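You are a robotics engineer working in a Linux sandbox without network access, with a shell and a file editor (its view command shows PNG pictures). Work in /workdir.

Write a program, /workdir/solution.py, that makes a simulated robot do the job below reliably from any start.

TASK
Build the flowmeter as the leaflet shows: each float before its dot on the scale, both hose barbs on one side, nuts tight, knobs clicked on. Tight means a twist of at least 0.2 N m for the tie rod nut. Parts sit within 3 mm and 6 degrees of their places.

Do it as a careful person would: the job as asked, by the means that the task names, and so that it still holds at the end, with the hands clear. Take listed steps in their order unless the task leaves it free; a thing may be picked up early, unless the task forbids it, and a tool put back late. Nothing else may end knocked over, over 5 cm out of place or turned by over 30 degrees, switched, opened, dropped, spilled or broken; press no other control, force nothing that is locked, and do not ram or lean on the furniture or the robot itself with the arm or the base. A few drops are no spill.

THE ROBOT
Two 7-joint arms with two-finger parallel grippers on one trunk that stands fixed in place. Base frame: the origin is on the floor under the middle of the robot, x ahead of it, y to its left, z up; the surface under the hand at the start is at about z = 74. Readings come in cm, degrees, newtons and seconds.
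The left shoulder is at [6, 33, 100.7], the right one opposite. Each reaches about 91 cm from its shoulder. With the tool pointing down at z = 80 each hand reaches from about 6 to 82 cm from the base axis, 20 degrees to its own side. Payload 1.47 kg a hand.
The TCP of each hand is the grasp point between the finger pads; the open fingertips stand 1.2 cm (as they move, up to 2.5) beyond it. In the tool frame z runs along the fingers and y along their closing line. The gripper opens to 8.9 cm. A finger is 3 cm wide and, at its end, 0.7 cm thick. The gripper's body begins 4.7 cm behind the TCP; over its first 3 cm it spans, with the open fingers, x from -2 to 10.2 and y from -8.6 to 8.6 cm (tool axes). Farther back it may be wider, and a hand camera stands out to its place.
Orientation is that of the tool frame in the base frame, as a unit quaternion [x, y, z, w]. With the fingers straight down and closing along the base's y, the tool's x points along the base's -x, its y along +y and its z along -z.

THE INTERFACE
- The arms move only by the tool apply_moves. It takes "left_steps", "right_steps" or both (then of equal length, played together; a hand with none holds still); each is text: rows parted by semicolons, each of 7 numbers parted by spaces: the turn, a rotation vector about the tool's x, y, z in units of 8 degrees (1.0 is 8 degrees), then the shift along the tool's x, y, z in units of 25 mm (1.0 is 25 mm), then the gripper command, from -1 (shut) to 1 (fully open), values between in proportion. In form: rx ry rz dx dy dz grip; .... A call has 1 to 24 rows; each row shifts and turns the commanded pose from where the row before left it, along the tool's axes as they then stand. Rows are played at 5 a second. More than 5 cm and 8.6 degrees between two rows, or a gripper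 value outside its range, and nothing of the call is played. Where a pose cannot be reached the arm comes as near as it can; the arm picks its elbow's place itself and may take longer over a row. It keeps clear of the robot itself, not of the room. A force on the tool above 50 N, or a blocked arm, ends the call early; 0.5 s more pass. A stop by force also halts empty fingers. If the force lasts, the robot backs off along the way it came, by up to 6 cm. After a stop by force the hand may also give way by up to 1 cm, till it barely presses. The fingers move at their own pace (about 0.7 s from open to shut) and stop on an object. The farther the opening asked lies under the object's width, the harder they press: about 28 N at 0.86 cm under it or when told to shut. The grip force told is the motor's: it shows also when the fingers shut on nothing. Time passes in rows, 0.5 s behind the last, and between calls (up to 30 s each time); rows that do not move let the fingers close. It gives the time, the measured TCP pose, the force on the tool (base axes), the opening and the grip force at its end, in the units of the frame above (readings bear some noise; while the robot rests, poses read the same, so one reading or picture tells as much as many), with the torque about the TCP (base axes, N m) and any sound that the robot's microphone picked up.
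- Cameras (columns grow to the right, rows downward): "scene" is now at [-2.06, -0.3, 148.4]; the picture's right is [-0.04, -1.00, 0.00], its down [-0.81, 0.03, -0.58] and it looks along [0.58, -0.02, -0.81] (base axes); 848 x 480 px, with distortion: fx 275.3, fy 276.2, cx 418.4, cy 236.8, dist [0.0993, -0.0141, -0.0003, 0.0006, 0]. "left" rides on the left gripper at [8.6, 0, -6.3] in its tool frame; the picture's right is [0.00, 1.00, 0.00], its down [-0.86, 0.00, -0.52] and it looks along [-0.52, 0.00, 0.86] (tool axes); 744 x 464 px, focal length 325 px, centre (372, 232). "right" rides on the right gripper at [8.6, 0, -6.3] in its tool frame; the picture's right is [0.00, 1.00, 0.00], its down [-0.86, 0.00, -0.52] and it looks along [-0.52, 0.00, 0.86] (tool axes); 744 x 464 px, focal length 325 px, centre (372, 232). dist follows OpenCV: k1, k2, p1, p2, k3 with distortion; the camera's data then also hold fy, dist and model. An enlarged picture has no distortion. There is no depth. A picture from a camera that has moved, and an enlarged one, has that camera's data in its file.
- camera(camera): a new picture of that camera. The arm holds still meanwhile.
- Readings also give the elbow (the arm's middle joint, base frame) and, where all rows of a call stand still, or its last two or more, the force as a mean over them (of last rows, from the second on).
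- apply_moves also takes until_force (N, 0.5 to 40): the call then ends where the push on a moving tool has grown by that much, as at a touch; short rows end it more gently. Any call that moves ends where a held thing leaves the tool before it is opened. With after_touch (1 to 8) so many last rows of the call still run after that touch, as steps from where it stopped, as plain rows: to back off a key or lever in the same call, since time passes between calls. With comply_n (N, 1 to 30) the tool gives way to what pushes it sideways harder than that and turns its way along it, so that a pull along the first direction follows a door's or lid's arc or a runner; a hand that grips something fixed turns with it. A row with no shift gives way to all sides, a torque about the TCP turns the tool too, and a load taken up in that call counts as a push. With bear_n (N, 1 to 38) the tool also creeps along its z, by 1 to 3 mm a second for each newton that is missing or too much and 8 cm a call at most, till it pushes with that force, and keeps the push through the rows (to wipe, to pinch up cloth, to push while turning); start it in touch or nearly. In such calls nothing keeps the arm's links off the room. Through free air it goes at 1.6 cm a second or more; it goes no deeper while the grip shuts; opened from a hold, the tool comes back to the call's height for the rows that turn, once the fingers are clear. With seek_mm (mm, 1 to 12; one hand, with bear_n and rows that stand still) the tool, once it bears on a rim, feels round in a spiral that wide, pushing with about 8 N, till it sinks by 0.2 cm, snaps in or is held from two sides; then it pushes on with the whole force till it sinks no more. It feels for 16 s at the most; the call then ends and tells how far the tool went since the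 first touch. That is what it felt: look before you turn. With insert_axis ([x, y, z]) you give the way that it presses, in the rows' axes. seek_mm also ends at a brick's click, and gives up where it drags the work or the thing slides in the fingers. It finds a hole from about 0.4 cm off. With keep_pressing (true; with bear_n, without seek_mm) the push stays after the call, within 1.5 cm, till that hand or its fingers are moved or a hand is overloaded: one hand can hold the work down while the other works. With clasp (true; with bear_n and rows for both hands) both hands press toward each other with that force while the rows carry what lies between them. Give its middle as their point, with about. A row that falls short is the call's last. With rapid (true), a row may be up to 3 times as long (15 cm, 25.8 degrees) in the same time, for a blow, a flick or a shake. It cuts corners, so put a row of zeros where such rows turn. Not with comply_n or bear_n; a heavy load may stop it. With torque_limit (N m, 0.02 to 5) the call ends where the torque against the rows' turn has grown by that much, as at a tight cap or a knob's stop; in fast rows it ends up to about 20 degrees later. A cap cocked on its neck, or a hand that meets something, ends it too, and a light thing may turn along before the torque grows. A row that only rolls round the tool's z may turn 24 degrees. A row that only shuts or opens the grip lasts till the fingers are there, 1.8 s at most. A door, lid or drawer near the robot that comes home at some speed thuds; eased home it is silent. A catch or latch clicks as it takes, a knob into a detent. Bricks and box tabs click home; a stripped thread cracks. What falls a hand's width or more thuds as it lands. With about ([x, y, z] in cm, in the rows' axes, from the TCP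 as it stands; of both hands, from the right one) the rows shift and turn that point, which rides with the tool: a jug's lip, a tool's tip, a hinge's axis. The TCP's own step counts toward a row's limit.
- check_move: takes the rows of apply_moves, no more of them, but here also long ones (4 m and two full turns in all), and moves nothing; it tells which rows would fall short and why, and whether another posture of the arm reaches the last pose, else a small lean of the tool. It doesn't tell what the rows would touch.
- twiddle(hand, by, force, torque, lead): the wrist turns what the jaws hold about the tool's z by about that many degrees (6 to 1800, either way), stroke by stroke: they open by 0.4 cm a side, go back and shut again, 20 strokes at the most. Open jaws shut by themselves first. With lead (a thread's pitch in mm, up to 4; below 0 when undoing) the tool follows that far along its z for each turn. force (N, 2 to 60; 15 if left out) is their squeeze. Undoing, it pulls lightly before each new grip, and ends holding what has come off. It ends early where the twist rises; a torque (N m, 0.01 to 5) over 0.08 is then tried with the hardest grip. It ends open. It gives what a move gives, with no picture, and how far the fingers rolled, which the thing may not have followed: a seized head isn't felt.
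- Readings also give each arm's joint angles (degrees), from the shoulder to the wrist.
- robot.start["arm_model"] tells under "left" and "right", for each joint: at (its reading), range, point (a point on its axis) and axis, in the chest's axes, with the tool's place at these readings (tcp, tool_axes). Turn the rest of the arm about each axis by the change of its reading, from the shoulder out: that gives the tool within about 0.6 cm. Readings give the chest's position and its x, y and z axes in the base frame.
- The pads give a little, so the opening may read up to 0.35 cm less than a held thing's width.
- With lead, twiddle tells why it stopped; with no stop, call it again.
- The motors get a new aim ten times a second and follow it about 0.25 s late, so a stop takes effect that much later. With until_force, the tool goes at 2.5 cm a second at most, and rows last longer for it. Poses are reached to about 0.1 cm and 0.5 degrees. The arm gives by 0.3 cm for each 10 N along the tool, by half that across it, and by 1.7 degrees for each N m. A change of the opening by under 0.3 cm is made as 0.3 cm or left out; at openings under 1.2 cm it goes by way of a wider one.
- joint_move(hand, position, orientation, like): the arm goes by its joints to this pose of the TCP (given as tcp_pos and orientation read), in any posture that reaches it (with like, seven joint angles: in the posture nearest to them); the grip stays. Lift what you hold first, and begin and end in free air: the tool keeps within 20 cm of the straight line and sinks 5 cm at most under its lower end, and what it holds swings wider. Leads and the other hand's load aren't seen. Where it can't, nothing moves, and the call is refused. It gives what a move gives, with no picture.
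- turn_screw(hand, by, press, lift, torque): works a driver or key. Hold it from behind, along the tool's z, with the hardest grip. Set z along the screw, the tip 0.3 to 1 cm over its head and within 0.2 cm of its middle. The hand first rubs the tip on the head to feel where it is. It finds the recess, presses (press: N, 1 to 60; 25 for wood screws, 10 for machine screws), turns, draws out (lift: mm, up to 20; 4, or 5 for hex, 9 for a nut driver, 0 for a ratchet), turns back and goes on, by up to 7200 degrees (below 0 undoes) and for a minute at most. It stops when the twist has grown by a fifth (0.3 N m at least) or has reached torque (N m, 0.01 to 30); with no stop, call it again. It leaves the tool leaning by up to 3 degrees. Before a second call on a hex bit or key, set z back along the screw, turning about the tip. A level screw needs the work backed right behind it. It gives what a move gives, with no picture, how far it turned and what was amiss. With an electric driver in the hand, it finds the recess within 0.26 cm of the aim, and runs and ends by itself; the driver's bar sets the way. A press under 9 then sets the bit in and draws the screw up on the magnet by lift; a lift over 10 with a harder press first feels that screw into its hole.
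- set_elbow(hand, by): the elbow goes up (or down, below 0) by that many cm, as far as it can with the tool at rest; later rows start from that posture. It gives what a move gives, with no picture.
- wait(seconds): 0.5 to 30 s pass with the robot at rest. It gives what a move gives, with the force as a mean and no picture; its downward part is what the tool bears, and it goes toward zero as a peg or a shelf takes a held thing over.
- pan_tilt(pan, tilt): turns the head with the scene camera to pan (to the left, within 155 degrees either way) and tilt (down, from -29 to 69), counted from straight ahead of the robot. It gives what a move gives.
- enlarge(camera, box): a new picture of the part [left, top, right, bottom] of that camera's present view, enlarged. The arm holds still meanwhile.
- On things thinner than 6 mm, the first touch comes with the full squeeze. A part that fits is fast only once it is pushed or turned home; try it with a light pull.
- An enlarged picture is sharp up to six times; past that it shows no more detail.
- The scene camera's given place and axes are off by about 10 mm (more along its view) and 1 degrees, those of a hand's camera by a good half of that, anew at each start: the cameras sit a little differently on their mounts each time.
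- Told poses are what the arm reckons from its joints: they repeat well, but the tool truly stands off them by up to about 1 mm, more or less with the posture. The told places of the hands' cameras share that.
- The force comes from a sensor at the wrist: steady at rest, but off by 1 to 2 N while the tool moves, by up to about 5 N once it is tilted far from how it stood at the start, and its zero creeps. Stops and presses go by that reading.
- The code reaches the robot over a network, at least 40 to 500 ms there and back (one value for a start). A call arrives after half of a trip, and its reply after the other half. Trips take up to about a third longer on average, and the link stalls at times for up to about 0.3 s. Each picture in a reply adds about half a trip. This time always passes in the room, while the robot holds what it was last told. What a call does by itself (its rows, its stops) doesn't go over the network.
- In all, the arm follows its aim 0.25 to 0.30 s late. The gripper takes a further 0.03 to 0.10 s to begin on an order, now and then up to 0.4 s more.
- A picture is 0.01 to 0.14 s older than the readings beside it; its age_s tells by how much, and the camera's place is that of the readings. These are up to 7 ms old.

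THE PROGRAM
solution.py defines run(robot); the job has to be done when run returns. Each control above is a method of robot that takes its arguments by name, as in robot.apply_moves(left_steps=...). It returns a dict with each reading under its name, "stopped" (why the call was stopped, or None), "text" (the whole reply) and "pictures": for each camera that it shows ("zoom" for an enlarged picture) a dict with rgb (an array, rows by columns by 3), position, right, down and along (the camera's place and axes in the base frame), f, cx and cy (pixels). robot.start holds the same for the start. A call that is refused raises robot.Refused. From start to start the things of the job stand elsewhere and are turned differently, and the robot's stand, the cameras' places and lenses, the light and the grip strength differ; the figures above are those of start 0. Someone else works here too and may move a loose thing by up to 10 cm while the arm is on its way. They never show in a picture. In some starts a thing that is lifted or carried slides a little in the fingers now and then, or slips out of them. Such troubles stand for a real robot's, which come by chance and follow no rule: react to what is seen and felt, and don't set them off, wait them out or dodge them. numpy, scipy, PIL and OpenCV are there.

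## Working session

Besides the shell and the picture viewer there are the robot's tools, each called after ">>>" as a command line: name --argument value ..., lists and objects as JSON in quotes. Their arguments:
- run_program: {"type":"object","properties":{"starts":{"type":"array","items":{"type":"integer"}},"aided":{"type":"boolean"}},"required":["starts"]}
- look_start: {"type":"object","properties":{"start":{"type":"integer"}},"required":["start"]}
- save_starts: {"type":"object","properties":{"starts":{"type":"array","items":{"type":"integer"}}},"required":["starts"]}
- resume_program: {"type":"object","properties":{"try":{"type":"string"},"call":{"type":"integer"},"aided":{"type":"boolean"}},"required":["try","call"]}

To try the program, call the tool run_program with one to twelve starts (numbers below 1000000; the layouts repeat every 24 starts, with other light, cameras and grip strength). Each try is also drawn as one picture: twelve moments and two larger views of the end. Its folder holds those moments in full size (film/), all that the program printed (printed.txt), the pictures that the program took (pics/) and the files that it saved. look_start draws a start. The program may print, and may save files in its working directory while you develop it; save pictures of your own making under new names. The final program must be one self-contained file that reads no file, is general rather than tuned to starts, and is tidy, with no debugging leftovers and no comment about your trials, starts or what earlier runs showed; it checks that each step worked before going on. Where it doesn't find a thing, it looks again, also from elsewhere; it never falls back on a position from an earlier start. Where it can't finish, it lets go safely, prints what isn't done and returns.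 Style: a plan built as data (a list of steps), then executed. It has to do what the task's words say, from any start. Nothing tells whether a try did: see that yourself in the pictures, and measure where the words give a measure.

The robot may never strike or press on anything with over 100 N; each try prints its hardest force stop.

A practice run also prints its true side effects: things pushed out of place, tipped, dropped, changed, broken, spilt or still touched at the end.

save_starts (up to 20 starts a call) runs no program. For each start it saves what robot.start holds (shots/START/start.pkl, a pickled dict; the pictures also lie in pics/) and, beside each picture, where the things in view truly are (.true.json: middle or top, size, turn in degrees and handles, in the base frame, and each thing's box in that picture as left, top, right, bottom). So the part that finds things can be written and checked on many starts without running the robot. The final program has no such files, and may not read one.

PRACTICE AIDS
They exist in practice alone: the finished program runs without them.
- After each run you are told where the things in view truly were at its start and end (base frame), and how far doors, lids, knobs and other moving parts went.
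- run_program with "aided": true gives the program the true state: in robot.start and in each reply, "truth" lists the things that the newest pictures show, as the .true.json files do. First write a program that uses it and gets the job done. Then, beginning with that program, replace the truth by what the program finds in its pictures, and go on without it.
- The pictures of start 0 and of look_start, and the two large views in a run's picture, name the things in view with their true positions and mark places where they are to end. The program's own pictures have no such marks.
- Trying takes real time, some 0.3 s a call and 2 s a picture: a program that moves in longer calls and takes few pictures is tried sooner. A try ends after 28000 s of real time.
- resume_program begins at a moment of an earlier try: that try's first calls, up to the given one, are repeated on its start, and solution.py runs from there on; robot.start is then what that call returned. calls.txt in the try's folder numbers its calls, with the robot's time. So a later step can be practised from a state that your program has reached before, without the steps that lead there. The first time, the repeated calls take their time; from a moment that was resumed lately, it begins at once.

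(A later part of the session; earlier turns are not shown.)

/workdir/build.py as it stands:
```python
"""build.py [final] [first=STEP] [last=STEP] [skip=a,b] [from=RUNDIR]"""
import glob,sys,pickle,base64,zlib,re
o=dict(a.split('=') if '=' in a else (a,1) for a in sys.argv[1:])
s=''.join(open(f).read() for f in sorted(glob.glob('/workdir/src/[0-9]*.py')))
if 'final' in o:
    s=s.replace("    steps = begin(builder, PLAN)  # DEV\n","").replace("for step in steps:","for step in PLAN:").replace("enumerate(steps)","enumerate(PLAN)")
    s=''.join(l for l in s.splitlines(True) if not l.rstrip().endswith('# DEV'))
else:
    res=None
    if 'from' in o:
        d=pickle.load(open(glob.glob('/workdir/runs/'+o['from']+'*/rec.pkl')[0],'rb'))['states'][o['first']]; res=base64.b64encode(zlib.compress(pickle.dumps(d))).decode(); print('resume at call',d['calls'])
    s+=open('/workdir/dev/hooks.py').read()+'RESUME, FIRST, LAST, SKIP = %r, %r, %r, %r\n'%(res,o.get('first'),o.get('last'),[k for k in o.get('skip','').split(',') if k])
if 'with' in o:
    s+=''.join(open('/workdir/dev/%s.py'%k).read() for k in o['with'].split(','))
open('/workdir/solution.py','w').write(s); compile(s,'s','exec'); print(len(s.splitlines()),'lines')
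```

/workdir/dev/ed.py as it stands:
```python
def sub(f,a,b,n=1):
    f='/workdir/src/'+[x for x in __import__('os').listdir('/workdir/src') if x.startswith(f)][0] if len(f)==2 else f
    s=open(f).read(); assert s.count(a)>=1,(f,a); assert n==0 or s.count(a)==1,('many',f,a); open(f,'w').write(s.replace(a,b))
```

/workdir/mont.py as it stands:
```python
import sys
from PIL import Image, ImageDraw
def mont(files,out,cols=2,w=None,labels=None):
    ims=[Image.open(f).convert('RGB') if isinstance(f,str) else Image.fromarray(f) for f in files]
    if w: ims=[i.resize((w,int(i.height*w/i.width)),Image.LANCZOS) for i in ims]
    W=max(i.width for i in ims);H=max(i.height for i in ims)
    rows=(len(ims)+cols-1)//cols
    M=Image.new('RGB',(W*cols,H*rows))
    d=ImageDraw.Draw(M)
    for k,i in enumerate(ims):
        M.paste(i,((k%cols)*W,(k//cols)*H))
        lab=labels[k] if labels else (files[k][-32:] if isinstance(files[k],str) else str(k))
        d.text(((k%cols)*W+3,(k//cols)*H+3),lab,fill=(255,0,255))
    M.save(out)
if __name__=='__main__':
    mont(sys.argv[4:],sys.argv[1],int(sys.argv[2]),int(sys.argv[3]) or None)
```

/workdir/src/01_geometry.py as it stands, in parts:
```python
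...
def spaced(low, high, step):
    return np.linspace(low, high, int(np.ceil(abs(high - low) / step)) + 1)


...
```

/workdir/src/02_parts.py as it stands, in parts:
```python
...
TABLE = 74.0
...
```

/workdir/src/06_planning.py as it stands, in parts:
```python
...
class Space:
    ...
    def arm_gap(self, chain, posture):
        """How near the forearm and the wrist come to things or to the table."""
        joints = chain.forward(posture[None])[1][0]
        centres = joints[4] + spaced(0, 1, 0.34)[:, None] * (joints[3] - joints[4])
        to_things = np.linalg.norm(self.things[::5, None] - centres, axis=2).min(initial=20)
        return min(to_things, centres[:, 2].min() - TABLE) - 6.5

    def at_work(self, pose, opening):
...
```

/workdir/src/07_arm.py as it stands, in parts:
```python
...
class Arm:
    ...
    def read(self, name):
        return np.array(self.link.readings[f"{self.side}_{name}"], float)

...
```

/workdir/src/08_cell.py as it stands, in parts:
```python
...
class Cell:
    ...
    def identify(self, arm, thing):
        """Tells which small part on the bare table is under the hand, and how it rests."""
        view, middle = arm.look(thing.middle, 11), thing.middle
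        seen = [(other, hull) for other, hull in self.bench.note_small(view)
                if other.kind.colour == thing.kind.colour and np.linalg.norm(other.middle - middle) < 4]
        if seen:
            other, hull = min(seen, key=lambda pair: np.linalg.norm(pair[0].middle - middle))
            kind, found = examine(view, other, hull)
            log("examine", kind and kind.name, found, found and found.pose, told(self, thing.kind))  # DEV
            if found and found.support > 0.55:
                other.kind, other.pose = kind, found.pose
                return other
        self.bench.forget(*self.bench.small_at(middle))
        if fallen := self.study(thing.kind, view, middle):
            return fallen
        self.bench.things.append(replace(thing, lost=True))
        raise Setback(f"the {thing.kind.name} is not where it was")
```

```bash
cd /workdir; cat dev/new04.py; cat dev/t13.py; cat dev/drops_data.py; cat dev/exp3.py dev/drops.py dev/hooks.py
```

```text
def straight_edges(view, near):
    """The straight edges that a view shows around a point, each as the two rays to its ends."""
    grey = cv2.cvtColor(view.picture.rgb, cv2.COLOR_RGB2GRAY)
    lines = cv2.createLineSegmentDetector(quant=1.0).detect(grey)[0]
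    ends = np.zeros((0, 2, 2)) if lines is None else lines.reshape(-1, 2, 2)
    middles = view.at_height(ends.mean(1), TABLE + 4)
    long = np.linalg.norm(ends[:, 0] - ends[:, 1], axis=1) > 2.2 * view.scale(middles)
    keep = long & (np.linalg.norm((middles - near)[:, :2], axis=1) < 28) & (view.lookup(view.colours, middles) > 0)
    return view.at_height(ends[keep], TABLE) - view.eye


def edges_in_space(views, near):
    """Straight edges in space, each as its two ends, that two of the views agree on."""
    found = []
    for (one, rays), (other, others) in combinations([(view, straight_edges(view, near)) for view in views], 2):
        planes, planes_too = (unit(np.cross(r[:, 0], r[:, 1])) for r in (rays, others))
        a, b = np.nonzero(np.abs(planes @ planes_too.T) < 0.99)
        ends = np.stack([eye + r * ((n @ (far - eye))[:, None] / np.einsum("nij,nj->ni", r, n))[..., None]
                         for eye, far, r, n in ((one.eye, other.eye, rays[a], planes_too[b]),
                                                (other.eye, one.eye, others[b], planes[a]))], axis=1)
        way = unit(ends[:, 0, 1] - ends[:, 0, 0])
        marks = np.sort(np.einsum("nkij,nj->nki", ends - ends[:, :1, :1], way), axis=2)
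        shared = np.column_stack([marks[..., 0].max(1), marks[..., 1].min(1)])
        keep = (shared[:, 1] - shared[:, 0] > 2.2) & (np.abs(ends[..., 2] - TABLE - 8).max((1, 2)) < 8.6)
        found.append((ends[:, 0, :1] + shared[..., None] * way[:, None])[keep])
    return np.concatenate(found)


def line_scores(views, ends):
    """How well the views show each of these straight edges."""
    points = ends[..., :1, :] + spaced(0.05, 0.95, 0.13)[:, None] * np.diff(ends, axis=-2)
    scores = 0
    for view in views:
        pixels = view.project(points)
        way = np.round(heading_of(pixels[..., -1:, :] - pixels[..., :1, :]) / 22.5 + 4).astype(int) % 8
        pixels = np.round(pixels).astype(int)
        inside = view.inside(pixels)
        scores += (view.picture.edge_maps(2)[way, pixels[..., 1] * inside, pixels[..., 0] * inside] * inside).mean(
            -1, dtype=float)
    return scores / len(views)


def variants(kind, pose):
    """The poses that put the box of a plate or block in much the same place."""
    box = kind.shape.solids[0]
    middle, size = (box.low + box.high) / 2, box.high - box.low
    return [pose @ frame(middle, rotation) @ frame(-middle) for rotation in Rotation.create_group("O").as_matrix()
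            if np.abs(np.abs(rotation) @ size - size).max() < 1]


def tumbled_poses(views, kind, near, known):
    """Poses near a point in which a plate or block has one edge on a straight edge of the views, the likeliest first."""
    def clearance(points):
        return np.minimum(known.distance(points), points[..., 2] - TABLE)

    box, edges = kind.shape.solids[0], edges_in_space(views, near)
    corners = grid(*zip(box.low, box.high))
    outline = np.array([corners[[a, a | bit]] for a in range(8) for bit in (1, 2, 4) if not a & bit])
    outline = outline[np.linalg.norm(outline[:, 0] - outline[:, 1], axis=1) > 1]
    edges = edges[known.distance(edges).max(1) > 0.6]
    lengths = np.linalg.norm(edges[:, 0] - edges[:, 1], axis=1)
    found = []
    for index in np.argsort(-line_scores(views, edges) ** 3 * lengths)[:60]:
        way, spare = edges[index, 1] - edges[index, 0], abs(box.high[0] - lengths[index] / 2) + 0.3
        along = flat(*edges[index].mean(0), heading_of(way)) @ turn(Y, angle_between(way, Z) - 90)
        poses = along @ nudges(grid(spaced(-spare, spare, 0.4), [0], [0], range(-180, 180, 4), [0], [0]))
        poses = np.concatenate([poses @ turn(Z, flip) @ frame(-box.low * (0, 1, 1)) for flip in (0, 180)])
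        poses = poses[(carry(poses, corners)[..., 2].min(1) > TABLE - 0.7) & (carry(poses, corners)[..., 2].min(1) < TABLE + 4.5)]
        if len(poses):
            scores = line_scores(views, carry(poses, outline.reshape(-1, 3)).reshape(len(poses), -1, 2, 3)).mean(1)
            found.append((scores.max(), poses[np.argmax(scores)]))
    poses = []
    for _, pose in sorted(found, key=lambda entry: -entry[0]):
        if clearance(carry(pose, kind.shape.cloud)).min() > -1 and all(
                np.linalg.norm(carry(pose, kind.shape.middle) - carry(other, kind.shape.middle)) > 0.8 for other in poses):
            poses.append(pose)
    return poses
exec(open('/workdir/dev/fake.py').read()); exec(open('/workdir/dev/drops_data.py').read())
from itertools import combinations
exec(open('/workdir/dev/new04.py').read())
C=drop_cases(); ims=[]; NV=int(sys.argv[1]); sel=list(map(int,sys.argv[2:]))
for k,(R,name,s,calls,T) in enumerate(C):
    if sel and k not in sel: continue
    B=R.bench(name); kind=_KINDS[s['kind']]; t0=time.time()
    V=[R.view(c) for c in calls[:NV]]; near=s['near']
    things=[t for t in B.near(near*(1,1,0)+TABLE*Z) ]
    known=Shape(B.one(BASE).kind.shape.solids[:0]+[Box((0,1),(0,1),(0,1))]).joined(placed(things))
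    V=[v.behind(placed([B.one(LEAFLET)])) for v in V]
    P=tumbled_poses(V,kind,near,known); t1=time.time()
    V2=[v.behind(placed(things)) for v in V]
    F=[fit(V2,kind.shape,p,(0.3,0.3,0.3,3,2,2),tries=1) for p in P[:6]]
    c=np.array(T['centre']); mid=lambda p:carry(p,kind.shape.middle)
    print(k,s['kind'],T['tilt'],len(P),'%.1f %.1f s'%(t1-t0,time.time()-t1),' '.join('%.1f:%.2f/%d'%(np.linalg.norm(mid(f.pose)-c),f.support,f.tested) for f in F),flush=True)
def drop_cases(pre='019'):
    out=[]
    for d in sorted(glob.glob('/workdir/runs/'+pre+'*'),key=lambda s:int(s.split('start')[1])):
        R=Run(os.path.basename(d)+'/'[:0]) if False else None
        R=Run.__new__(Run); Run.__init__(R,os.path.basename(d))
        for name,s in R.states.items():
            if name.startswith('after') and 'span' in s:
                calls=[c for c in R.files if s['span'][0]<c<=s['span'][1]]
                T=[t for c in calls for t in R.calls[c-1]['reply'].get('truth',[]) if s['kind'].split()[-1] in t['name']]
                out.append((R,name,s,calls,T[-1] if T else None))
    return out

def _run(robot):
    b = Builder(robot); _B[0] = b; rnd = random.Random(int(robot.start['left_tcp_pos'][0] * 1000))
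    print(cv2.__version__, hasattr(cv2, 'createLineSegmentDetector'))
    for step in PLAN[:8]:
        carry_out(b, step)
    order = PLAN[14:17]
    if rnd.random() < 0.5:
        carry_out(b, order[0]); order = order[1:]
    for step in order:
        seat = step.seat
        mark(b, step); DROPS[step.name] = rnd.uniform(0.15, 1.0); b.dropped = None; b.planner.shunned = []
        if not b.bench.loose(seat.kind): continue
        try: b.place(seat)
        except Setback as e: print(step.name, e)
        for arm in b.arms:
            if arm.load:
                last = arm.pose @ arm.load.pose; near = arm.pose[:3, 3]; arm.load = None; first = len(_REC)
                _STATES['after ' + step.name] = _dump(b)
                try:
                    arm.back_off()
                    keep, b.bench.update = b.bench.update, lambda views: None
                    b.survey(lambda views: False, near, limit=4)
                    b.bench.update = keep
                except Setback as e: print('look', e)
                print('SEEN', seat.kind.name, first, len(_REC), [(t.get('centre'), t.get('tilt')) for t in b.link.readings.get('truth', []) if seat.kind.name.split()[-1] in t['name']])
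                _STATES['after ' + step.name].update(last=last, near=near, span=(first, len(_REC)), kind=seat.kind.name)
ATTEMPTS = 4

# DEV: lets a load go in mid-carry, to try the recovery
import random
_STEP = [None]
_mark = mark
def mark(b, step):
    _STEP[0] = step.name; _mark(b, step)
_follow = Arm.follow
def _drop_follow(self, *legs, step=4.5):
    share = DROPS.get(_STEP[0])
    if not (self.load and len(legs) == 3 and share is not None):
        return _follow(self, *legs, step=step)
    del DROPS[_STEP[0]]
    start, targets = self.aim, []
    for leg in legs:
        if len(leg) > 1 or max(np.divide(apart(self.aim, leg[0]), (0.05, 0.3))) > 1:
            targets += [self.aim] * bool(targets) + self.rows_along(leg, step); self.aim = targets[-1]
    self.aim = start
    k = int(share * len(targets)); targets = (targets + [targets[-1]] * 4)[:k + 3]
    if len(targets) > 24:
        self.play(targets[:-24]); k -= len(targets) - 24; targets = targets[-24:]
    rows = []
    for n, target in enumerate(targets):
        change, self.aim = inverse(self.aim) @ target, target
        opening = 0.0 if n < k else self.load.kind.release
        rows.append(" ".join(f"{x:.6f}" for x in (*rotation_vector(change) / 8, *change[:3, 3] / 2.5, 2 * opening / FULL_OPENING - 1)))
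    at = targets[min(k + 1, len(targets) - 1)] @ self.load.pose
    print('DROP', self.load.kind.name, 'share %.2f' % share, 'at', at[:3, 3] - TABLE * Z, 'in base', carry(inverse(_B[0].bench.one(BASE).pose), at[:3, 3]))
    self.link.call("apply_moves", **{f"{self.side}_steps": ";".join(rows)})
    self.grip(0.0); self.aim = self.pose; _B[0].dropped = at
    raise Setback("the held thing left the tool")
Arm.follow = _drop_follow
DROPS = {}


# DEV hooks
import pickle, base64, zlib, time, builtins, traceback
np.set_printoptions(precision=2, suppress=True, linewidth=200)
_B = [None]; _REC = []; _LOG = []; _LOGGING = [False]
def extra(reply):
    return [l[:120] for l in reply['text'].split('\n') if l and not l.startswith(('left', 'right', 'time_s', 'chest', 'head pan'))]
def _fmt(a):
    if isinstance(a, Fit): return 'sup %.2f/%d' % (a.support, a.tested)
    if isinstance(a, Transfer): return '%s %s cost %.1f lean %.0f/%.0f pick %s hdg %.0f/%.0f hold %s to %s' % (a.arm.side, a.thing.kind.name, a.cost, lean_of(a.pick), lean_of(a.place), a.pick[:3, 3], heading_of(a.pick[:3, 0]), heading_of(a.place[:3, 0]), a.hold[:3, 3], a.place[:3, 3])
    if isinstance(a, np.ndarray) and a.shape == (4, 4): return '%s rot %s' % (a[:3, 3], rotation_vector(a).round(1))
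    return str(a)
def _stamp():
    return '[%d %.0fs]' % (len(_REC), _B[0].link.readings['time_s']) if _B[0] else ''
def log(*a):
    line = ' '.join(['  ', _stamp(), *map(_fmt, a)])
    _LOG.append(line)
    if _LOGGING[0]: builtins.print(line)
def print(*a, **k):
    if _B[0]:
        _LOG.append('!! ' + _stamp() + ' ' + ' '.join(map(str, a))); a = (_stamp(), *a)
    builtins.print(*a, **k)
_KINDS = {k.name: k for k in SMALL + LARGE + [TUBE, SCALE, GUARD]}
def _dump(b, full=True):
    T = b.bench.things; seats = [s.seat for s in PLAN]
    ix = lambda t: next((k for k, o in enumerate(T) if o is t), None)
    return dict(calls=len(_REC), things=[(t.kind.name, t.pose.copy(), ix(t.on), next((k for k, s in enumerate(seats) if s and s.place == t.seat.place), None) if t.seat else None, t.lost, t.fallen) for t in T],
                bare=np.packbits(b.bench.bare) if full else None, rim=b.bench.rim, dots={x: k.name for x, k in b.bench.dots.items()}, ahead=b.ahead,
                loads=[a.load and (a.load.kind.name, a.load.pose.copy()) for a in b.arms],
                arms=[dict(aim=a.aim, opening=a.opening, parked=a.parked, mount=a.mount, table=a.table, lens=a.lens) for a in b.arms])
def _load(b, d):
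    T = [Thing(_KINDS[n], p, None, None if s is None else PLAN[s].seat, *l) for n, p, o, s, *l in d['things']]
    for t, e in zip(T, d['things']): t.on = None if e[2] is None else T[e[2]]
    b.bench.things = T; b.bench.rim = d['rim']; b.bench.dots = {x: _KINDS[n] for x, n in d.get('dots', {}).items()}; b.ahead = d['ahead']; b.watch = None
    if d['bare'] is not None: b.bench.bare = np.unpackbits(d['bare'])[:len(GROUND)] > 0
    for a, e in zip(b.arms, d['arms']): a.__dict__.update(e)
_STATES = {}
def mark(b, step):
    _STATES[step.name] = _dump(b)
    _LOG.append('== %s  call %d  t %.0f cpu %.0f' % (step.name, len(_REC), b.link.readings['time_s'], time.process_time()))
_call = Link.call
def _rec_call(self, control, **kw):
    r = _call(self, control, **kw)
    e = {k: v for k, v in r.items() if k not in ('pictures', 'arm_model')}
    e['pictures'] = {c: {**{k: v for k, v in p.items() if k != 'rgb'}, 'sum': int(np.asarray(p['rgb'], np.int64).sum())} for c, p in r.get('pictures', {}).items()}
    _REC.append(dict(control=control, kw=kw, reply=e, aims=[a.aim for a in _B[0].arms], state=_dump(_B[0], False) if control in ('camera', 'enlarge') else None))
    x = [l for l in extra(r) if control in ('apply_moves', 'set_elbow', 'joint_move') and 'changed by as much' not in l]
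    if x: log('  robot:', x)
    return r
Link.call = _rec_call
def begin(b, plan):
    _B[0] = b
    if RESUME:
        d = pickle.loads(zlib.decompress(base64.b64decode(RESUME))); _load(b, d)
    names = [s.name for s in plan]
    return [s for s in plan[names.index(FIRST) if FIRST else 0:names.index(LAST) + 1 if LAST else None] if not any(s.name.startswith(k) for k in SKIP)]
_run = run
def run(robot):
    t = time.process_time()
    try:
        _run(robot)
    except Exception:
        print(traceback.format_exc()[-900:])
    finally:
        b = _B[0]; _STATES['end'] = _dump(b)
        print('END cpu %.0f' % (time.process_time() - t))
        start = {k: v for k, v in robot.start.items() if k != 'pictures'}
        open('log.txt', 'w').write('\n'.join(_LOG) + '\n')
        pickle.dump(dict(start=start, calls=_REC, states=_STATES, opts=(RESUME, FIRST, LAST, SKIP)), open('rec.pkl', 'wb'))
def told(b, kind):
    T = [t for t in b.link.readings.get('truth', []) if kind.name in t['name']]
    return 'TRUTH %s' % [(t['centre'], t['tilt']) for t in T] if T else ''
```

```bash
cd /workdir; cat dev/fake.py; cat dev/t3.py; cat dev/ed.py; cat dev/t10.py; ls runs | tail -30; python dev/stats.py 018 | tail -40
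```

```text
exec(open('/workdir/dev/common.py').read())
KINDS={k.name:k for k in SMALL+LARGE}
class FakeArm:
    def __init__(s,S,h):
        s.side=h; s.chain=Chain(S['arm_model'][h],frame(S['chest position'],np.array(S['chest axes']).T)); s.posture=np.array([0,10,0,100,0,80,0.]); s.aim=s.chain.forward(s.posture[None])[0][0]; s.parked=True; s.load=None
def layout(n):
    L,rim=pickle.load(open('/workdir/tmp/benches.pkl','rb'))[n]; B=Bench(); B.rim=rim; B.bare=B.inland(GROUND)>0
    for name,p in L:
        k=KINDS[name]; t=Thing(k,p)
        if k.colour and any(o.kind.colour and np.linalg.norm(o.middle-t.middle)<2 for o in B.things): continue
        B.things+=[t]+[Thing(h,p@q,t) for h,q in k.holds]
    S=shot(n); return B,[FakeArm(S,h) for h in('left','right')]
def plot(B,arms,extra=(),title=''):
    s=4; im=np.full((100*s,150*s,3),255,np.uint8); P=lambda p:np.round(np.stack([(75-p[...,1])*s,(90-p[...,0])*s],-1)).astype(np.int32)
    for u in P(GROUND[B.inland(GROUND)>0]): cv2.circle(im,tuple(map(int,u)),2,(235,225,200),-1)
    for a in arms:
        for r in(62,66): cv2.circle(im,tuple(map(int,P(a.chain.shoulder))),r*s,(200,200,255),1)
        cv2.circle(im,tuple(map(int,P(a.chain.shoulder))),10*s,(100,100,100),1)
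    for t in B.things:
        col=tuple(map(int,PAL[t.kind.colour])) if t.kind.colour not in(0,WHITE) else (120,120,120)
        for h in t.kind.shape.hulls: cv2.polylines(im,[cv2.convexHull(P(carry(t.pose,h)))],True,col,1,cv2.LINE_AA)
    for sh,p,col in extra:
        for h in sh.hulls: cv2.polylines(im,[cv2.convexHull(P(carry(p,h)))],True,col,1,cv2.LINE_AA)
    cv2.putText(im,title,(5,40),0,.7,(0,0,0),1); return im
class FakeRobot:
    class Refused(Exception): pass
    def __init__(s,start): s.start=start
def cell_at(R,call,st='end'):
    """a Builder with the readings after that call and the state named (or that of a picture call)"""
    S=dict(R.r['start']); b=Builder(FakeRobot(S))
    for c in R.calls[:call]: b.link.readings.update(c['reply'])
    full=R.states['end']; _load(b,full)
    if st!='end':
        d=R.states[st] if isinstance(st,str) else R.calls[st-1]['state']; bare=b.bench.bare; _load(b,d); b.bench.bare=bare
        for a,l in zip(b.arms,d['loads']): a.load=l and Thing(_KINDS[l[0]],l[1])
    for a in b.arms: a.aim=a.pose
    return b
exec(open('/workdir/dev/fake.py').read())
def drag(B,arms,P):
    base=B.one(BASE); out=[]
    for _ in range(14):
        r0=P.remoteness(base.pose); c=P.course(base)
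        if not c: break
        if c.in_the_way:
            th=c.in_the_way[0]; p=P.clearing(th,base.middle,c.ground)
            if not p: out.append('NOCLEAR '+th.kind.name); break
            th.pose=p.place@p.hold; out.append('clear %s'%th.kind.name.split()[-1]); continue
        B.move(base,base.pose@tow(c.rod,c.bearing,c.length)); out.append('tow %d %s%.0f (%.0f->%.0f)'%(c.length,c.arm.side[0],lean_of(c.grip),r0,P.remoteness(base.pose)))
    return out
nodrag='nodrag' in sys.argv; lim=0 if 'all' in sys.argv else 4
for n in [int(a) for a in sys.argv[1:] if a.isdigit()]:
    B,arms=layout(n); P=Planner(B,arms); base=B.one(BASE); t0=time.time(); out=[] if nodrag else drag(B,arms,P)
    for step in PLAN:
        s=step.seat
        if not s: continue
        if not s.kind: s=replace(s,kind=FLOATS[COLUMNS.index(s.place[0])])
        g=seat_goal(s,base.pose); c=B.loose(s.kind)
        if not c: out.append(s.kind.name[:4]+':missing'); B.things.append(Thing(s.kind,base.pose@shift(*s.place),base,s)); continue
        ps=[p for p in(P.transfer(t,g) for t in c) if p]; tag=''
        if ps: p=min(ps,key=lambda p:p.cost); th=p.thing
        else:
            th=c[0]; p=None
            for k in range(3):
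                t=time.time(); d=P.detour(th,g)
                if not d: break
                tag+='[%s %.0f/%.0f %.1f %.0fs]'%(d.arm.side[0],lean_of(d.pick),lean_of(d.place),d.cost,time.time()-t); th.pose=shift(z=-.7*(not d.goal.firm))@d.place@d.hold; p=P.transfer(th,g)
                if p: break
        rt=''
        if p:
            a=p.arm; a.aim=shift(z=LOOK_HEIGHT)@p.pick; a.posture=a.chain.solve(a.aim)[0][0]; a.load=Thing(s.kind,p.hold)
            try: r=plan_route(P.space(th),a,shift(z=g.hover)@p.place,s.kind.width)
            except Setback: rt='NOROUTE'
            a.load=None
        if not p or tag or rt or p.cost>lim: out.append(step.name.replace('float stop','stop')+':'+tag+('%s %.0f/%.0f %.1f %s'%(p.arm.side[0],lean_of(p.pick),lean_of(p.place),p.cost,rt) if p else 'FAIL'))
        th.pose=base.pose@shift(*s.place); th.on=base; th.seat=s
    print(n,'%.0fs'%(time.time()-t0),' | '.join(out),flush=True)
def sub(f,a,b,n=1):
    f='/workdir/src/'+[x for x in __import__('os').listdir('/workdir/src') if x.startswith(f)][0] if len(f)==2 else f
    s=open(f).read(); assert s.count(a)>=1,(f,a); assert n==0 or s.count(a)==1,('many',f,a); open(f,'w').write(s.replace(a,b))
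exec(open('/workdir/dev/fake.py').read())
B,arms=layout(0)
print(arms[0].chain.range, arms[0].chain.points)
post=cylinder(4,62,150).surface(2.5)+(-4,0,0)
cols=np.vstack([cylinder(10,62,108).surface(2.5)+a.chain.shoulder*(1,1,0) for a in arms]+[post])
for p in (35,45):
  for edge in (18,22,26,32,40,50):
    for arm in arms:
        line=''
        for y in range(40,-75,-5):
            P=[];M=[]
            for yaw in range(-75,76,15):
                for roll in (90,-90):
                    P.append(flat(edge-3,y,TABLE+1.5,yaw)@turn(Y,90+p)@turn(Z,roll)); M.append((yaw,roll))
            P=np.array(P); q,s=arm.chain.solve(P)
            best=None
            for k in np.argsort(s+np.array([abs(m[0])/60 for m in M])):
                if not np.isfinite(s[k]): break
                J=arm.chain.forward(q[k][None])[1][0]
                if BODY.distance(carry(inverse(P[k]),cols)).min()>2 and np.linalg.norm(cols-J[4],axis=1).min()>8: best=k;break
            line+='   .    ' if best is None else '%4d/%3.1f'%(M[best][0],s[best])
        print(p,edge,arm.side[0],line)
print('        ',''.join('%8d'%y for y in range(40,-75,-5)))
016_start5
016_start6
017_start11
017_start13
017_start19
017_start20
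018_start49
018_start51
018_start53
018_start54
018_start58
018_start59
018_start61
018_start63
018_start66
018_start67
018_start68
018_start71
019_start100
019_start102
019_start103
019_start106
019_start109
019_start111
019_start112
019_start116
019_start119
019_start96
019_start98
019_start99
felt guard 12 z [-0.05 -0.01] [-0.01  0.01  0.02  0.04  0.04  0.05] xy sd [0.06 0.06]
felt knob 35 z [-0.35  0.32] [0.4  0.42 0.43 0.46 0.59 0.66] xy sd [0.04 0.04]
felt nut 22 z [-0.06  0.06] [0.09 0.09 0.1  0.11 0.12 0.12] xy sd [0.04 0.05]
felt plate 10 z [-0.14 -0.04] [-0.06 -0.04 -0.04  0.    0.02  0.03] xy sd [0.1  0.09]
felt stop 38 z [-0.08  0.02] [0.06 0.06 0.06 0.07 0.47 0.7 ] xy sd [0.05 0.05]
felt tube 36 z [-0.18  0.09] [0.15 0.16 0.17 0.18 0.18 1.47] xy sd [0.04 0.06]
hold block 11 sup [0.84 0.89 0.89] 0.92 med [ 0.01  0.   -0.03 -0.1   0.    0.  ] mad [0.06 0.01 0.18 0.15 0.3  0.15] max [0.19 0.03 0.44 0.3  0.7  0.1 ]
hold cup 36 sup [0.83 0.86 0.89] 0.92 med [0.   0.01 0.03 0.1  0.3  0.  ] mad [0.05 0.01 0.04 0.45 0.45 0.  ] max [0.16 0.06 0.42 1.2  1.3  0.  ]
hold float 36 sup [0.69 0.77 0.79] 0.87 med [0.   0.   0.01 0.   0.   0.  ] mad [0.04 0.01 0.05 0.15 0.3  0.  ] max [0.21 0.02 0.17 0.5  1.   0.  ]
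hold knob 35 sup [0.93 0.93 0.94] 0.96 med [ 0.04  0.   -0.01  0.    0.2   0.  ] mad [0.04 0.01 0.04 0.15 0.45 0.  ] max [0.14 0.02 0.17 0.5  0.8  0.  ]
hold nut 22 sup [0.91 0.92 0.93] 0.96 med [0.03 0.   0.01 0.   0.1  0.  ] mad [0.04 0.   0.04 0.45 0.3  0.  ] max [0.1  0.01 0.09 0.9  0.9  0.  ]
hold stop 38 sup [0.65 0.67 0.82] 0.9 med [0.01 0.   0.03 0.05 0.1  0.  ] mad [0.02 0.   0.06 0.23 0.45 0.  ] max [0.2  0.02 0.12 0.7  3.3  0.  ]
hold tube 36 sup [0.83 0.85 0.87] 0.92 med [ 0.    0.    0.01  0.   -0.5   0.  ] mad [0.06 0.04 0.08 0.3  0.45 0.  ] max [0.29 0.08 0.55 0.8  3.6  0.  ]
inspect float 2 sup [0.91 0.92] 0.92 med [-0.04  0.   -0.02 -0.05  0.15  0.  ] mad [0.07 0.01 0.   0.08 0.22 0.  ] max [0.08 0.01 0.02 0.1  0.3  0.  ]
inspect stop 3 sup [0.83 0.89 0.94] 0.89 med [ 0.   -0.03 -0.04  0.    0.3   0.  ] mad [0.   0.06 0.04 0.3  0.   0.  ] max [0.02 0.08 0.07 0.2  1.4  0.  ]
inspect tube 36 sup [0.77 0.81 0.81] 0.86 med [ 0.02 -0.01  0.06 -0.2   0.    0.  ] mad [0.03 0.03 0.02 0.15 0.15 0.  ] max [0.21 0.14 0.09 0.9  1.1  0.  ]
mouth cup 37 sup [0.92 0.94 0.97] 0.98 med [0.   0.01 0.   0.   0.   0.  ] mad [0.03 0.03 0.   0.   0.   0.  ] max [0.05 0.05 0.   0.   0.   0.  ]
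mouth tube 100 sup [0.78 0.79 0.79] 0.87 med [0. 0. 0. 0. 0. 0.] mad [0.01 0.04 0.   0.   0.   0.  ] max [0.25 0.17 0.   0.   0.   0.  ]
refit base 322 sup [0.46 0.73 0.74] 0.87 med [0. 0. 0. 0. 0. 0.] mad [0.04 0.06 0.06 0.15 0.15 0.15] max [0.82 0.66 0.28 0.6  0.8  3.1 ]
refit block 13 sup [0.81 0.86 0.87] 0.93 med [ 0.09 -0.08 -0.04  0.    0.    0.  ] mad [0.14 0.17 0.12 0.   0.   0.15] max [0.28 0.31 0.35 0.   0.1  0.6 ]
refit rack 36 sup [0.83 0.85 0.85] 0.89 med [-0.01  0.01 -0.01  0.    0.    0.  ] mad [0.05 0.08 0.05 0.15 0.15 0.15] max [0.14 0.33 0.17 0.4  0.3  0.3 ]
refit stand 25 sup [0.82 0.82 0.83] 0.87 med [ 0.02 -0.01  0.    0.    0.    0.  ] mad [0.04 0.04 0.04 0.15 0.   0.15] max [0.29 0.29 0.12 0.2  0.2  2.4 ]
verify block 10 sup [0.81 0.91 0.92] 0.94 med [ 0.03  0.01  0.05 -0.2  -0.05  0.1 ] mad [0.08 0.01 0.07 0.3  0.38 0.15] max [0.12 0.07 0.23 0.6  0.5  0.6 ]
verify cup 36 sup [0.93 0.94 0.94] 0.97 med [ 0.01  0.01 -0.02  0.    0.    0.  ] mad [0.04 0.03 0.04 0.15 0.15 0.  ] max [0.08 0.07 0.1  0.3  0.3  0.  ]
verify guard 12 sup [0.67 0.72 0.73] 0.76 med [ 0.01  0.03 -0.04  0.1   0.    0.1 ] mad [0.04 0.04 0.02 0.3  0.15 0.22] max [0.09 0.09 0.09 0.4  0.4  0.4 ]
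verify knob 30 sup [0.88 0.89 0.9 ] 0.94 med [ 0.01  0.01 -0.01 -0.05 -0.05  0.  ] mad [0.03 0.02 0.04 0.38 0.23 0.  ] max [0.15 0.07 0.24 0.7  0.5  0.  ]
verify nut 20 sup [0.88 0.88 0.89] 0.94 med [0.06 0.   0.01 0.   0.3  0.  ] mad [0.06 0.04 0.06 0.15 0.38 0.  ] max [0.13 0.09 0.21 0.3  1.   0.  ]
verify plate 10 sup [0.82 0.83 0.88] 0.93 med [-0.04 -0.01 -0.03  0.   -0.05  0.  ] mad [0.05 0.02 0.01 0.15 0.23 0.08] max [0.08 0.04 0.06 0.2  0.3  0.2 ]
verify stop 36 sup [0.75 0.75 0.76] 0.84 med [-0.04  0.    0.06  0.    0.1   0.  ] mad [0.05 0.04 0.04 0.15 0.22 0.  ] max [0.14 0.13 0.13 0.6  0.6  0.  ]
verify tube 36 sup [0.85 0.86 0.86] 0.89 med [-0.03 -0.01  0.1   0.   -0.15  0.  ] mad [0.05 0.07 0.03 0.15 0.08 0.  ] max [0.12 0.1  0.2  0.7  0.5  0.  ]
width block 12 [3.18 3.19 3.2 ]
width cup 40 [1.82 1.87 1.92]
width float 37 [1.15 1.2  1.22]
width guard 12 [0.38 0.4  0.42]
width knob 36 [1.94 1.96 2.02]
width nut 24 [2.51 2.56 2.61]
width plate 12 [0.38 0.4  0.42]
width rod 3 [1.76 1.77 1.79]
width stop 42 [1.94 1.99 2.02]
width tube 36 [1.91 1.94 2.02]
```

```bash
cd /workdir; cat dev/common.py; grep -h "examine" runs/01[4-8]*/log.txt | awk '{for(i=1;i<=NF;i++) if($i=="sup"){split($(i+1),a,"/"); print a[1], $4,$5}}' | sort -n | head -30
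```

```text
import sys,pickle,glob,json,time,os
sys.path.insert(0,'/workdir')
from mont import mont
for f in sorted(glob.glob('/workdir/src/[0-9]*.py')):
    exec(compile(open(f).read(),f,'exec'))
exec(compile(open('/workdir/dev/hooks.py').read(),'/workdir/dev/hooks.py','exec')); RESUME=FIRST=LAST=None; SKIP=[]
np.set_printoptions(precision=3,suppress=True,linewidth=160)
def draw(view,items,col=(255,0,255),im=None):
    im=view.picture.rgb.copy() if im is None else im
    for shape,pose in items:
        _,px,n=view.outline(shape,pose,spacing=4)
        for u in px: cv2.circle(im,(int(round(u[0]*16)),int(round(u[1]*16))),10,col,-1,cv2.LINE_AA,4)
    return im
PAL=np.zeros((256,3),np.uint8)
for c,v in ((TAN,(190,160,120)),(GREY,(120,120,130)),(DARK,(30,30,30)),(WHITE,(255,255,255)),(GREEN,(0,200,0)),(BLUE,(0,60,255)),(RED,(255,0,0)),(GOLD,(255,220,0))): PAL[c]=v
PAL[0]=(120,0,120)
def toolpose(st,h): return frame(st[h+'_tcp_pos'],Rotation.from_quat(st[h+'_orientation']).as_matrix())
def shot(n): return pickle.load(open(f'/workdir/shots/{n}/start.pkl','rb'))
def truth(n):
    t=json.load(open(f'/workdir/shots/{n}/pics/000_scene.true.json')); return t['things'] if isinstance(t,dict) else t
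def geofit(items,G,x,sp,fixed=(),reaches=(8,6,4,3,3,2.5,2,2),gs=.15):
    """items(x) -> [(view, shapefn, pose)]"""
    keys=[k for k in G if k not in fixed]; nx=len(x); x=np.array(x,float)
    from scipy.spatial import cKDTree
    for reach in reaches:
        M=[]
        for v,sf,p in items(x):
            s=sf(G);eye=carry(inverse(p),v.eye); step=max(5/v.scale(carry(p,s.middle)),s.radius/100)
            pts,px,n=v.outline(s,p); off,cl=v.nearest_edges(px,n,reach)
            idx=cKDTree(s.edges(eye,step)[0]).query(pts)[1]
            M.append((eye,step,idx,n,(px*n).sum(1)+off,cl,pts))
        def res(x,g=None):
            return np.concatenate([(v.project(carry(p,pts if g is None else sf(g).edges(e,st)[0][idx]))*n).sum(1)-fo for (v,sf,p),(e,st,idx,n,fo,cl,pts) in zip(items(x),M)])
        r=res(x); J=np.column_stack([(res(x+1e-4*e)-r)/1e-4 for e in np.eye(nx)]+[(res(x,{**G,k:G[k]+1e-7})-r)/1e-7 for k in keys]); cl=np.concatenate([m[5] for m in M]); d=np.zeros(J.shape[1])
        P=np.r_[np.array(sp,float)**-2,np.ones(len(keys))/gs**2]
        for _ in range(8):
            W=J.T*cl/(1+((r+J@d)/(.3*reach))**2)**2/4; d=-np.linalg.solve(W@J+np.diag(P),W@r+P*np.r_[x,np.zeros(len(keys))])
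        x=x+d[:nx]; G={**G,**{k:G[k]+e for k,e in zip(keys,d[nx:])}}
    print({k:round(float(v),3) for k,v in G.items()},'med',np.median(abs(r)))
    return G,x
class Run:
    def __init__(s,pre):
        s.dir=sorted(glob.glob('/workdir/runs/'+pre+'*/rec.pkl'))[0][:-8]; s.r=pickle.load(open(s.dir+'/rec.pkl','rb')); s.calls=s.r['calls']; s.states=s.r['states']
        files=[f for f in sorted(glob.glob(s.dir+'/pics/*.png'),key=lambda f:int(os.path.basename(f).split('_')[0])) if not os.path.basename(f).startswith('000_')]
        s.files={}; k=0
        for i,c in enumerate(s.calls,1):
            if c['control'] in('camera','enlarge'): s.files[i]=files[k] if k<len(files) else None; k+=1
    def last(s,i,key):
        for c in s.calls[:i][::-1]:
            if key in c['reply']: return c['reply'][key]
        return s.r['start'][key]
    def data(s,i):
        c=s.calls[i-1]; p=dict(list(c['reply']['pictures'].values())[0]); p['rgb']=cv2.imread(s.files[i])[...,::-1]
        if int(p['rgb'].astype(np.int64).sum())!=p['sum']: print('picture differs',i,s.files[i])
        return p
    def tool(s,i,side): return frame(s.last(i,side+'_tcp_pos'),Rotation.from_quat(s.last(i,side+'_orientation')).as_matrix())
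    def view(s,i):
        side=s.calls[i-1]['kw']['camera']; a=s.states['end']['arms'][side=='right']; tool=s.tool(i,side)
        v=View(Picture(s.data(i),a['table']),tool@a['mount'],[(fingers(round(s.last(i,side+'_width'),2)),tool)]); v.tool=tool; return v
    def bench(s,name='end'):
        class B: pass
        b=B(); b.bench=Bench(); b.arms=[]; _load(b,s.states[name]); return b.bench
def save(name,ims,cols=2,w=744): mont([np.ascontiguousarray(i) for i in ims],f'/workdir/tmp/{name}.png',cols,w)
def state(R,i):
    class B: pass
    b=B(); b.bench=Bench(); b.arms=[]; s=R.calls[i-1]['state']; _load(b,s); b.loads=[l and Thing(_KINDS[l[0]],l[1]) for l in s['loads']]; return b
def over(R,i,j=None,crop=None):
    """picture of call i with the state known at picture call j"""
    v=R.view(i); b=state(R,j or i); side=R.calls[i-1]['kw']['camera']; im=draw(v,placed(b.bench.things),(0,255,255)); l=b.loads[side=='right']
    if l: im=draw(v,[(l.kind.shape,v.tool@l.pose)],(255,0,255),im)
    return im
import re
class Still:
    def __init__(s,R,c,b):
        s.side=R.calls[c-1]['kw']['camera']; s.pose=R.tool(c,s.side); s.width=R.last(c,s.side+'_width'); s.load=b.loads[s.side=='right']
def holds(pre,kind=''):
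    for d in sorted(glob.glob('/workdir/runs/'+pre+'*')):
        R=Run(os.path.basename(d)); seen=set()
        for m in re.finditer(r'\[(\d+) \d+s\] hold (.*?) sup',open(d+'/log.txt').read()):
            c=int(m[1])
            if c not in seen and re.search(kind,m[2]): seen.add(c); yield R,c
0.32 gold float
0.38 red float
0.43 float stop
0.43 gold float
0.50 float stop
0.50 float stop
0.51 float stop
0.59 float stop
0.61 float stop
0.67 float stop
0.68 float stop
0.72 float stop
0.72 gold float
0.74 float stop
0.74 float stop
0.75 float stop
0.76 float stop
0.77 blue float
0.77 float stop
0.77 float stop
0.77 float stop
0.77 float stop
0.78 float stop
0.78 float stop
0.78 float stop
0.79 float stop
0.79 float stop
0.79 float stop
0.80 float stop
0.80 float stop
```

```bash
cd /workdir; (time python dev/t3.py 0 1 2 3 4 5 6 7 8 9 10 11 > tmp/t3_old_a.txt) 2>&1 | grep real & (python dev/t3.py 12 13 14 15 16 17 18 19 20 21 22 23 > tmp/t3_old_b.txt); wait; cat tmp/t3_old_a.txt tmp/t3_old_b.txt | cut -c1-400
```

```text
real	5m21.309s
0 19s seal cup 1:r 23/23 6.2  | seal cup 3:r 15/15 7.4  | float 1:r 60/30 14.0 
1 21s seal cup 1:r 23/23 6.3  | seal cup 3:l 23/23 7.1  | nut:missing | knob:missing
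2 42s tow 8 l15 (88->3) | seal cup 1:l 23/23 6.1  | seal cup 3:[r 8/8 4.9 3s]r 15/15 6.6 
3 22s seal cup 1:l 23/23 6.3  | seal cup 3:r 15/15 6.9  | nut:missing | knob:missing | knob:missing
4 32s clear block | tow 10 r23 (295->122) | tow 8 l15 (122->0) | seal cup 1:r 23/23 6.6  | seal cup 3:r 30/30 9.0  | stop 3:l 22/22 6.9  | tube guard:r 0/0 4.1  | scale plate:r 0/0 4.2  | nut 2:[r 30/30 6.2 1s]l 0/0 1.2  | knob 3:[r 15/15 3.5 1s]l 0/0 1.2 
5 22s seal cup 1:l 23/23 6.2  | seal cup 3:r 15/15 7.0 
6 23s seal cup 1:r 23/23 6.3  | seal cup 3:r 23/23 7.6  | nut:missing
7 31s clear nut | clear cup | tow 14 r23 (484->163) | tow 12 r30 (163->2) | seal cup 1:r 23/23 6.4  | seal cup 2:r 7/8 4.1  | seal cup 3:r 30/30 8.3  | stop 3:l 8/8 5.0  | knob 3:[r 15/15 4.4 1s]r 0/0 1.7 
8 24s tow 6 l23 (9->0) | seal cup 1:r 23/23 6.3  | seal cup 3:r 15/15 7.8  | nut 2:[r 30/30 6.9 1s]r 0/0 1.7  | knob 3:[r 15/15 2.8 1s]r 0/0 1.7 
9 29s clear nut | tow 8 r15 (25->1) | seal cup 1:r 23/23 6.2  | seal cup 3:r 15/15 6.7  | flow tube 1:r 22/23 4.2  | flow tube 2:r 22/23 4.3  | flow tube 3:l 7/8 5.9  | float 1:r 7/8 4.3  | stop 1:l 15/15 5.5  | stop 2:l 15/15 5.8  | stop 3:r 15/15 6.2  | scale plate:r 0/0 4.7 
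10 21s seal cup 1:r 23/23 6.3  | seal cup 3:r 15/15 7.1  | flow tube 3:l 0/0 4.1  | float 1:l 30/30 4.5  | stop 3:l 23/22 6.6  | valve block:r 38/38 9.5  | knob 3:[r 22/22 4.3 1s]r 0/0 1.1 
11 35s clear block | tow 12 l23 (172->0) | seal cup 1:l 23/23 6.5  | seal cup 3:r 30/30 7.7  | stop 3:l 7/7 4.2  | nut 2:[r 0/0 1.6 1s]l 0/0 1.7  | knob 2:[r 15/15 3.8 1s]l 0/0 1.2  | knob 3:[r 15/15 4.2 1s]l 0/0 1.2 
12 27s clear float | clear cup | tow 14 r23 (144->14) | tow 2 l23 (14->3) | seal cup 1:r 23/23 6.3  | seal cup 3:r 15/15 6.8  | tube guard:r 0/0 4.0  | scale plate:r 0/0 4.1  | nut 2:r 0/0 5.0  | knob 3:[r 30/30 6.1 0s]r 0/0 1.8 
13 26s tow 8 r15 (42->0) | seal cup 1:r 23/23 6.4  | seal cup 3:l 15/15 7.0 
14 28s clear block | tow 14 r23 (273->6) | tow 4 r23 (6->0) | seal cup 1:r 23/23 6.2  | seal cup 3:r 30/30 8.8  | stop 3:l 8/8 4.6  | tube guard:r 0/0 4.7  | scale plate:r 5/0 7.0 
15 21s seal cup 1:r 23/23 6.5  | seal cup 2:r 8/8 4.1  | seal cup 3:r 23/23 7.5  | nut:missing | knob:missing
16 20s seal cup 1:r 23/23 6.4  | seal cup 3:r 23/23 7.1  | flow tube 3:r 22/22 5.4  | valve block:r 15/15 6.7  | knob:missing
17 25s seal cup 1:l 23/23 6.5  | seal cup 3:r 15/15 7.2  | stop 3:[r 60/30 8.1 2s]l 60/30 10.2 
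18 25s tow 4 l23 (10->0) | seal cup 1:r 23/23 6.4  | seal cup 3:r 15/15 6.9  | float 1:l 30/30 5.4  | tube guard:r 0/0 5.2  | scale plate:r 5/0 7.4  | valve block:l 23/22 6.0  | knob 3:[l 15/15 4.5 1s]l 0/0 2.1 
19 27s seal cup 1:l 23/23 6.3  | seal cup 3:r 23/23 7.0  | valve block:l 0/0 4.5  | knob:missing
20 18s seal cup 1:r 23/23 6.5  | seal:missing | knob:missing
21 33s clear block | clear cup | clear stop | tow 20 l30 (1468->154) | tow 6 r30 (154->48) | tow 6 r23 (48->0) | seal cup 1:r 23/23 6.4  | seal cup 3:r 15/15 6.7  | flow tube 3:l 22/23 4.6  | float 3:l 30/30 4.6  | stop 3:l 15/15 5.6  | tube guard:r 0/0 5.0  | scale plate:r 16/15 10.6 
22 27s clear block | tow 16 l23 (183->1) | seal cup 1:r 23/23 6.1  | seal cup 3:r 15/15 6.8  | stop 1:l 7/7 4.3  | stop 2:l 23/22 6.4  | stop 3:l 22/22 5.9  | tube guard:r 0/0 4.0  | scale plate:r 0/0 4.7 
23 23s seal cup 1:r 23/23 6.1  | seal cup 3:l 15/15 7.0  | flow tube 3:l 22/22 5.1  | stop 3:l 7/7 4.9 
```

```bash
cd /workdir; cat > tmp/e.py <<'E'
exec(open('dev/ed.py').read())
sub('06','''        centres = joints[4] + spaced(0, 1, 0.34)[:, None] * (joints[3] - joints[4])
        to_things = np.linalg.norm(self.things[::5, None] - centres, axis=2).min(initial=20)
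        return min(to_things, centres[:, 2].min() - TABLE) - 6.5
''','''        centres = joints[4] + spaced(0, 1, 0.2)[:, None] * (joints[3] - joints[4])
        to_things = np.linalg.norm(self.things[::5, None] - centres, axis=2).min(initial=20)
        return min(to_things - 9, centres[:, 2].min() - TABLE - 7)
''')
sub('08','found.support > 0.55:\n                other.kind','found.support > 0.65:\n                other.kind')
E
python tmp/e.py; (python dev/t3.py 0 1 2 3 4 5 6 7 8 9 10 11 > tmp/t3_a.txt) & (python dev/t3.py 12 13 14 15 16 17 18 19 20 21 22 23 > tmp/t3_b.txt); wait; cat tmp/t3_old_a.txt tmp/t3_old_b.txt | sed 's/ [0-9]*s / /; s/ [0-9]*s\]/]/g' > tmp/o1; cat tmp/t3_a.txt tmp/t3_b.txt | sed 's/ [0-9]*s / /; s/ [0-9]*s\]/]/g' > tmp/o2; diff tmp/o1 tmp/o2; python build.py final
```

```text
5c5
< 4 clear block | tow 10 r23 (295->122) | tow 8 l15 (122->0) | seal cup 1:r 23/23 6.6  | seal cup 3:r 30/30 9.0  | stop 3:l 22/22 6.9  | tube guard:r 0/0 4.1  | scale plate:r 0/0 4.2  | nut 2:[r 30/30 6.2]l 0/0 1.2  | knob 3:[r 15/15 3.5]l 0/0 1.2 
---
> 4 clear block | tow 10 r23 (295->122) | tow 8 l15 (122->0) | seal cup 1:r 23/23 6.6  | seal cup 3:r 30/30 9.0  | stop 3:l 22/22 6.9  | tube guard:r 0/0 4.1  | scale plate:r 0/0 4.2  | nut 2:[r 30/30 6.2]l 0/0 1.2  | knob 3:[r 15/15 3.6]l 0/0 1.2 
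8,11c8,11
< 7 clear nut | clear cup | tow 14 r23 (484->163) | tow 12 r30 (163->2) | seal cup 1:r 23/23 6.4  | seal cup 2:r 7/8 4.1  | seal cup 3:r 30/30 8.3  | stop 3:l 8/8 5.0  | knob 3:[r 15/15 4.4]r 0/0 1.7 
< 8 tow 6 l23 (9->0) | seal cup 1:r 23/23 6.3  | seal cup 3:r 15/15 7.8  | nut 2:[r 30/30 6.9]r 0/0 1.7  | knob 3:[r 15/15 2.8]r 0/0 1.7 
< 9 clear nut | tow 8 r15 (25->1) | seal cup 1:r 23/23 6.2  | seal cup 3:r 15/15 6.7  | flow tube 1:r 22/23 4.2  | flow tube 2:r 22/23 4.3  | flow tube 3:l 7/8 5.9  | float 1:r 7/8 4.3  | stop 1:l 15/15 5.5  | stop 2:l 15/15 5.8  | stop 3:r 15/15 6.2  | scale plate:r 0/0 4.7 
< 10 seal cup 1:r 23/23 6.3  | seal cup 3:r 15/15 7.1  | flow tube 3:l 0/0 4.1  | float 1:l 30/30 4.5  | stop 3:l 23/22 6.6  | valve block:r 38/38 9.5  | knob 3:[r 22/22 4.3]r 0/0 1.1 
---
> 7 clear nut | clear cup | tow 14 r23 (484->163) | tow 12 r30 (163->2) | seal cup 1:r 23/23 6.4  | seal cup 2:r 7/8 4.1  | seal cup 3:r 30/30 8.3  | stop 3:l 8/8 5.0  | knob 3:[r 30/30 6.8]r 0/0 1.7 
> 8 tow 6 l23 (9->0) | seal cup 1:r 23/23 6.3  | seal cup 3:r 15/15 8.6  | nut 2:[r 30/30 6.8]r 0/0 1.6  | knob 3:[r 15/15 2.8]r 0/0 1.7 
> 9 clear nut | tow 8 r15 (25->1) | seal cup 1:r 23/23 6.2  | seal cup 3:r 15/15 6.7  | flow tube 1:r 22/23 4.2  | flow tube 2:r 22/23 4.3  | flow tube 3:l 7/8 5.9  | float 1:r 7/8 4.3  | stop 1:l 15/15 5.5  | stop 2:l 15/15 5.8  | stop 3:l 22/23 7.3  | scale plate:r 0/0 4.7 
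> 10 seal cup 1:r 23/23 6.3  | seal cup 3:r 15/15 7.1  | flow tube 3:l 0/0 4.1  | float 1:l 30/30 4.5  | stop 3:l 23/22 6.6  | valve block:[l 15/15 5.3]r 0/0 1.8  | knob 3:[r 22/22 4.2]r 0/0 1.1 
13c13
< 12 clear float | clear cup | tow 14 r23 (144->14) | tow 2 l23 (14->3) | seal cup 1:r 23/23 6.3  | seal cup 3:r 15/15 6.8  | tube guard:r 0/0 4.0  | scale plate:r 0/0 4.1  | nut 2:r 0/0 5.0  | knob 3:[r 30/30 6.1]r 0/0 1.8 
---
> 12 clear float | clear cup | tow 14 r23 (144->14) | tow 2 l23 (14->3) | seal cup 1:r 23/23 6.3  | seal cup 3:r 15/15 6.8  | tube guard:r 0/0 4.0  | scale plate:r 0/0 4.1  | nut 2:[r 8/8 4.0]l 0/0 2.1  | knob 3:[r 30/30 6.2]r 0/0 1.7 
19c19
< 18 tow 4 l23 (10->0) | seal cup 1:r 23/23 6.4  | seal cup 3:r 15/15 6.9  | float 1:l 30/30 5.4  | tube guard:r 0/0 5.2  | scale plate:r 5/0 7.4  | valve block:l 23/22 6.0  | knob 3:[l 15/15 4.5]l 0/0 2.1 
---
> 18 tow 4 l23 (10->0) | seal cup 1:r 23/23 6.4  | seal cup 3:r 15/15 6.9  | float 1:l 30/30 5.4  | tube guard:r 0/0 5.2  | scale plate:r 5/0 7.4  | valve block:l 23/22 6.0  | knob 3:[l 15/15 5.0]l 0/0 2.1 
2503 lines
```

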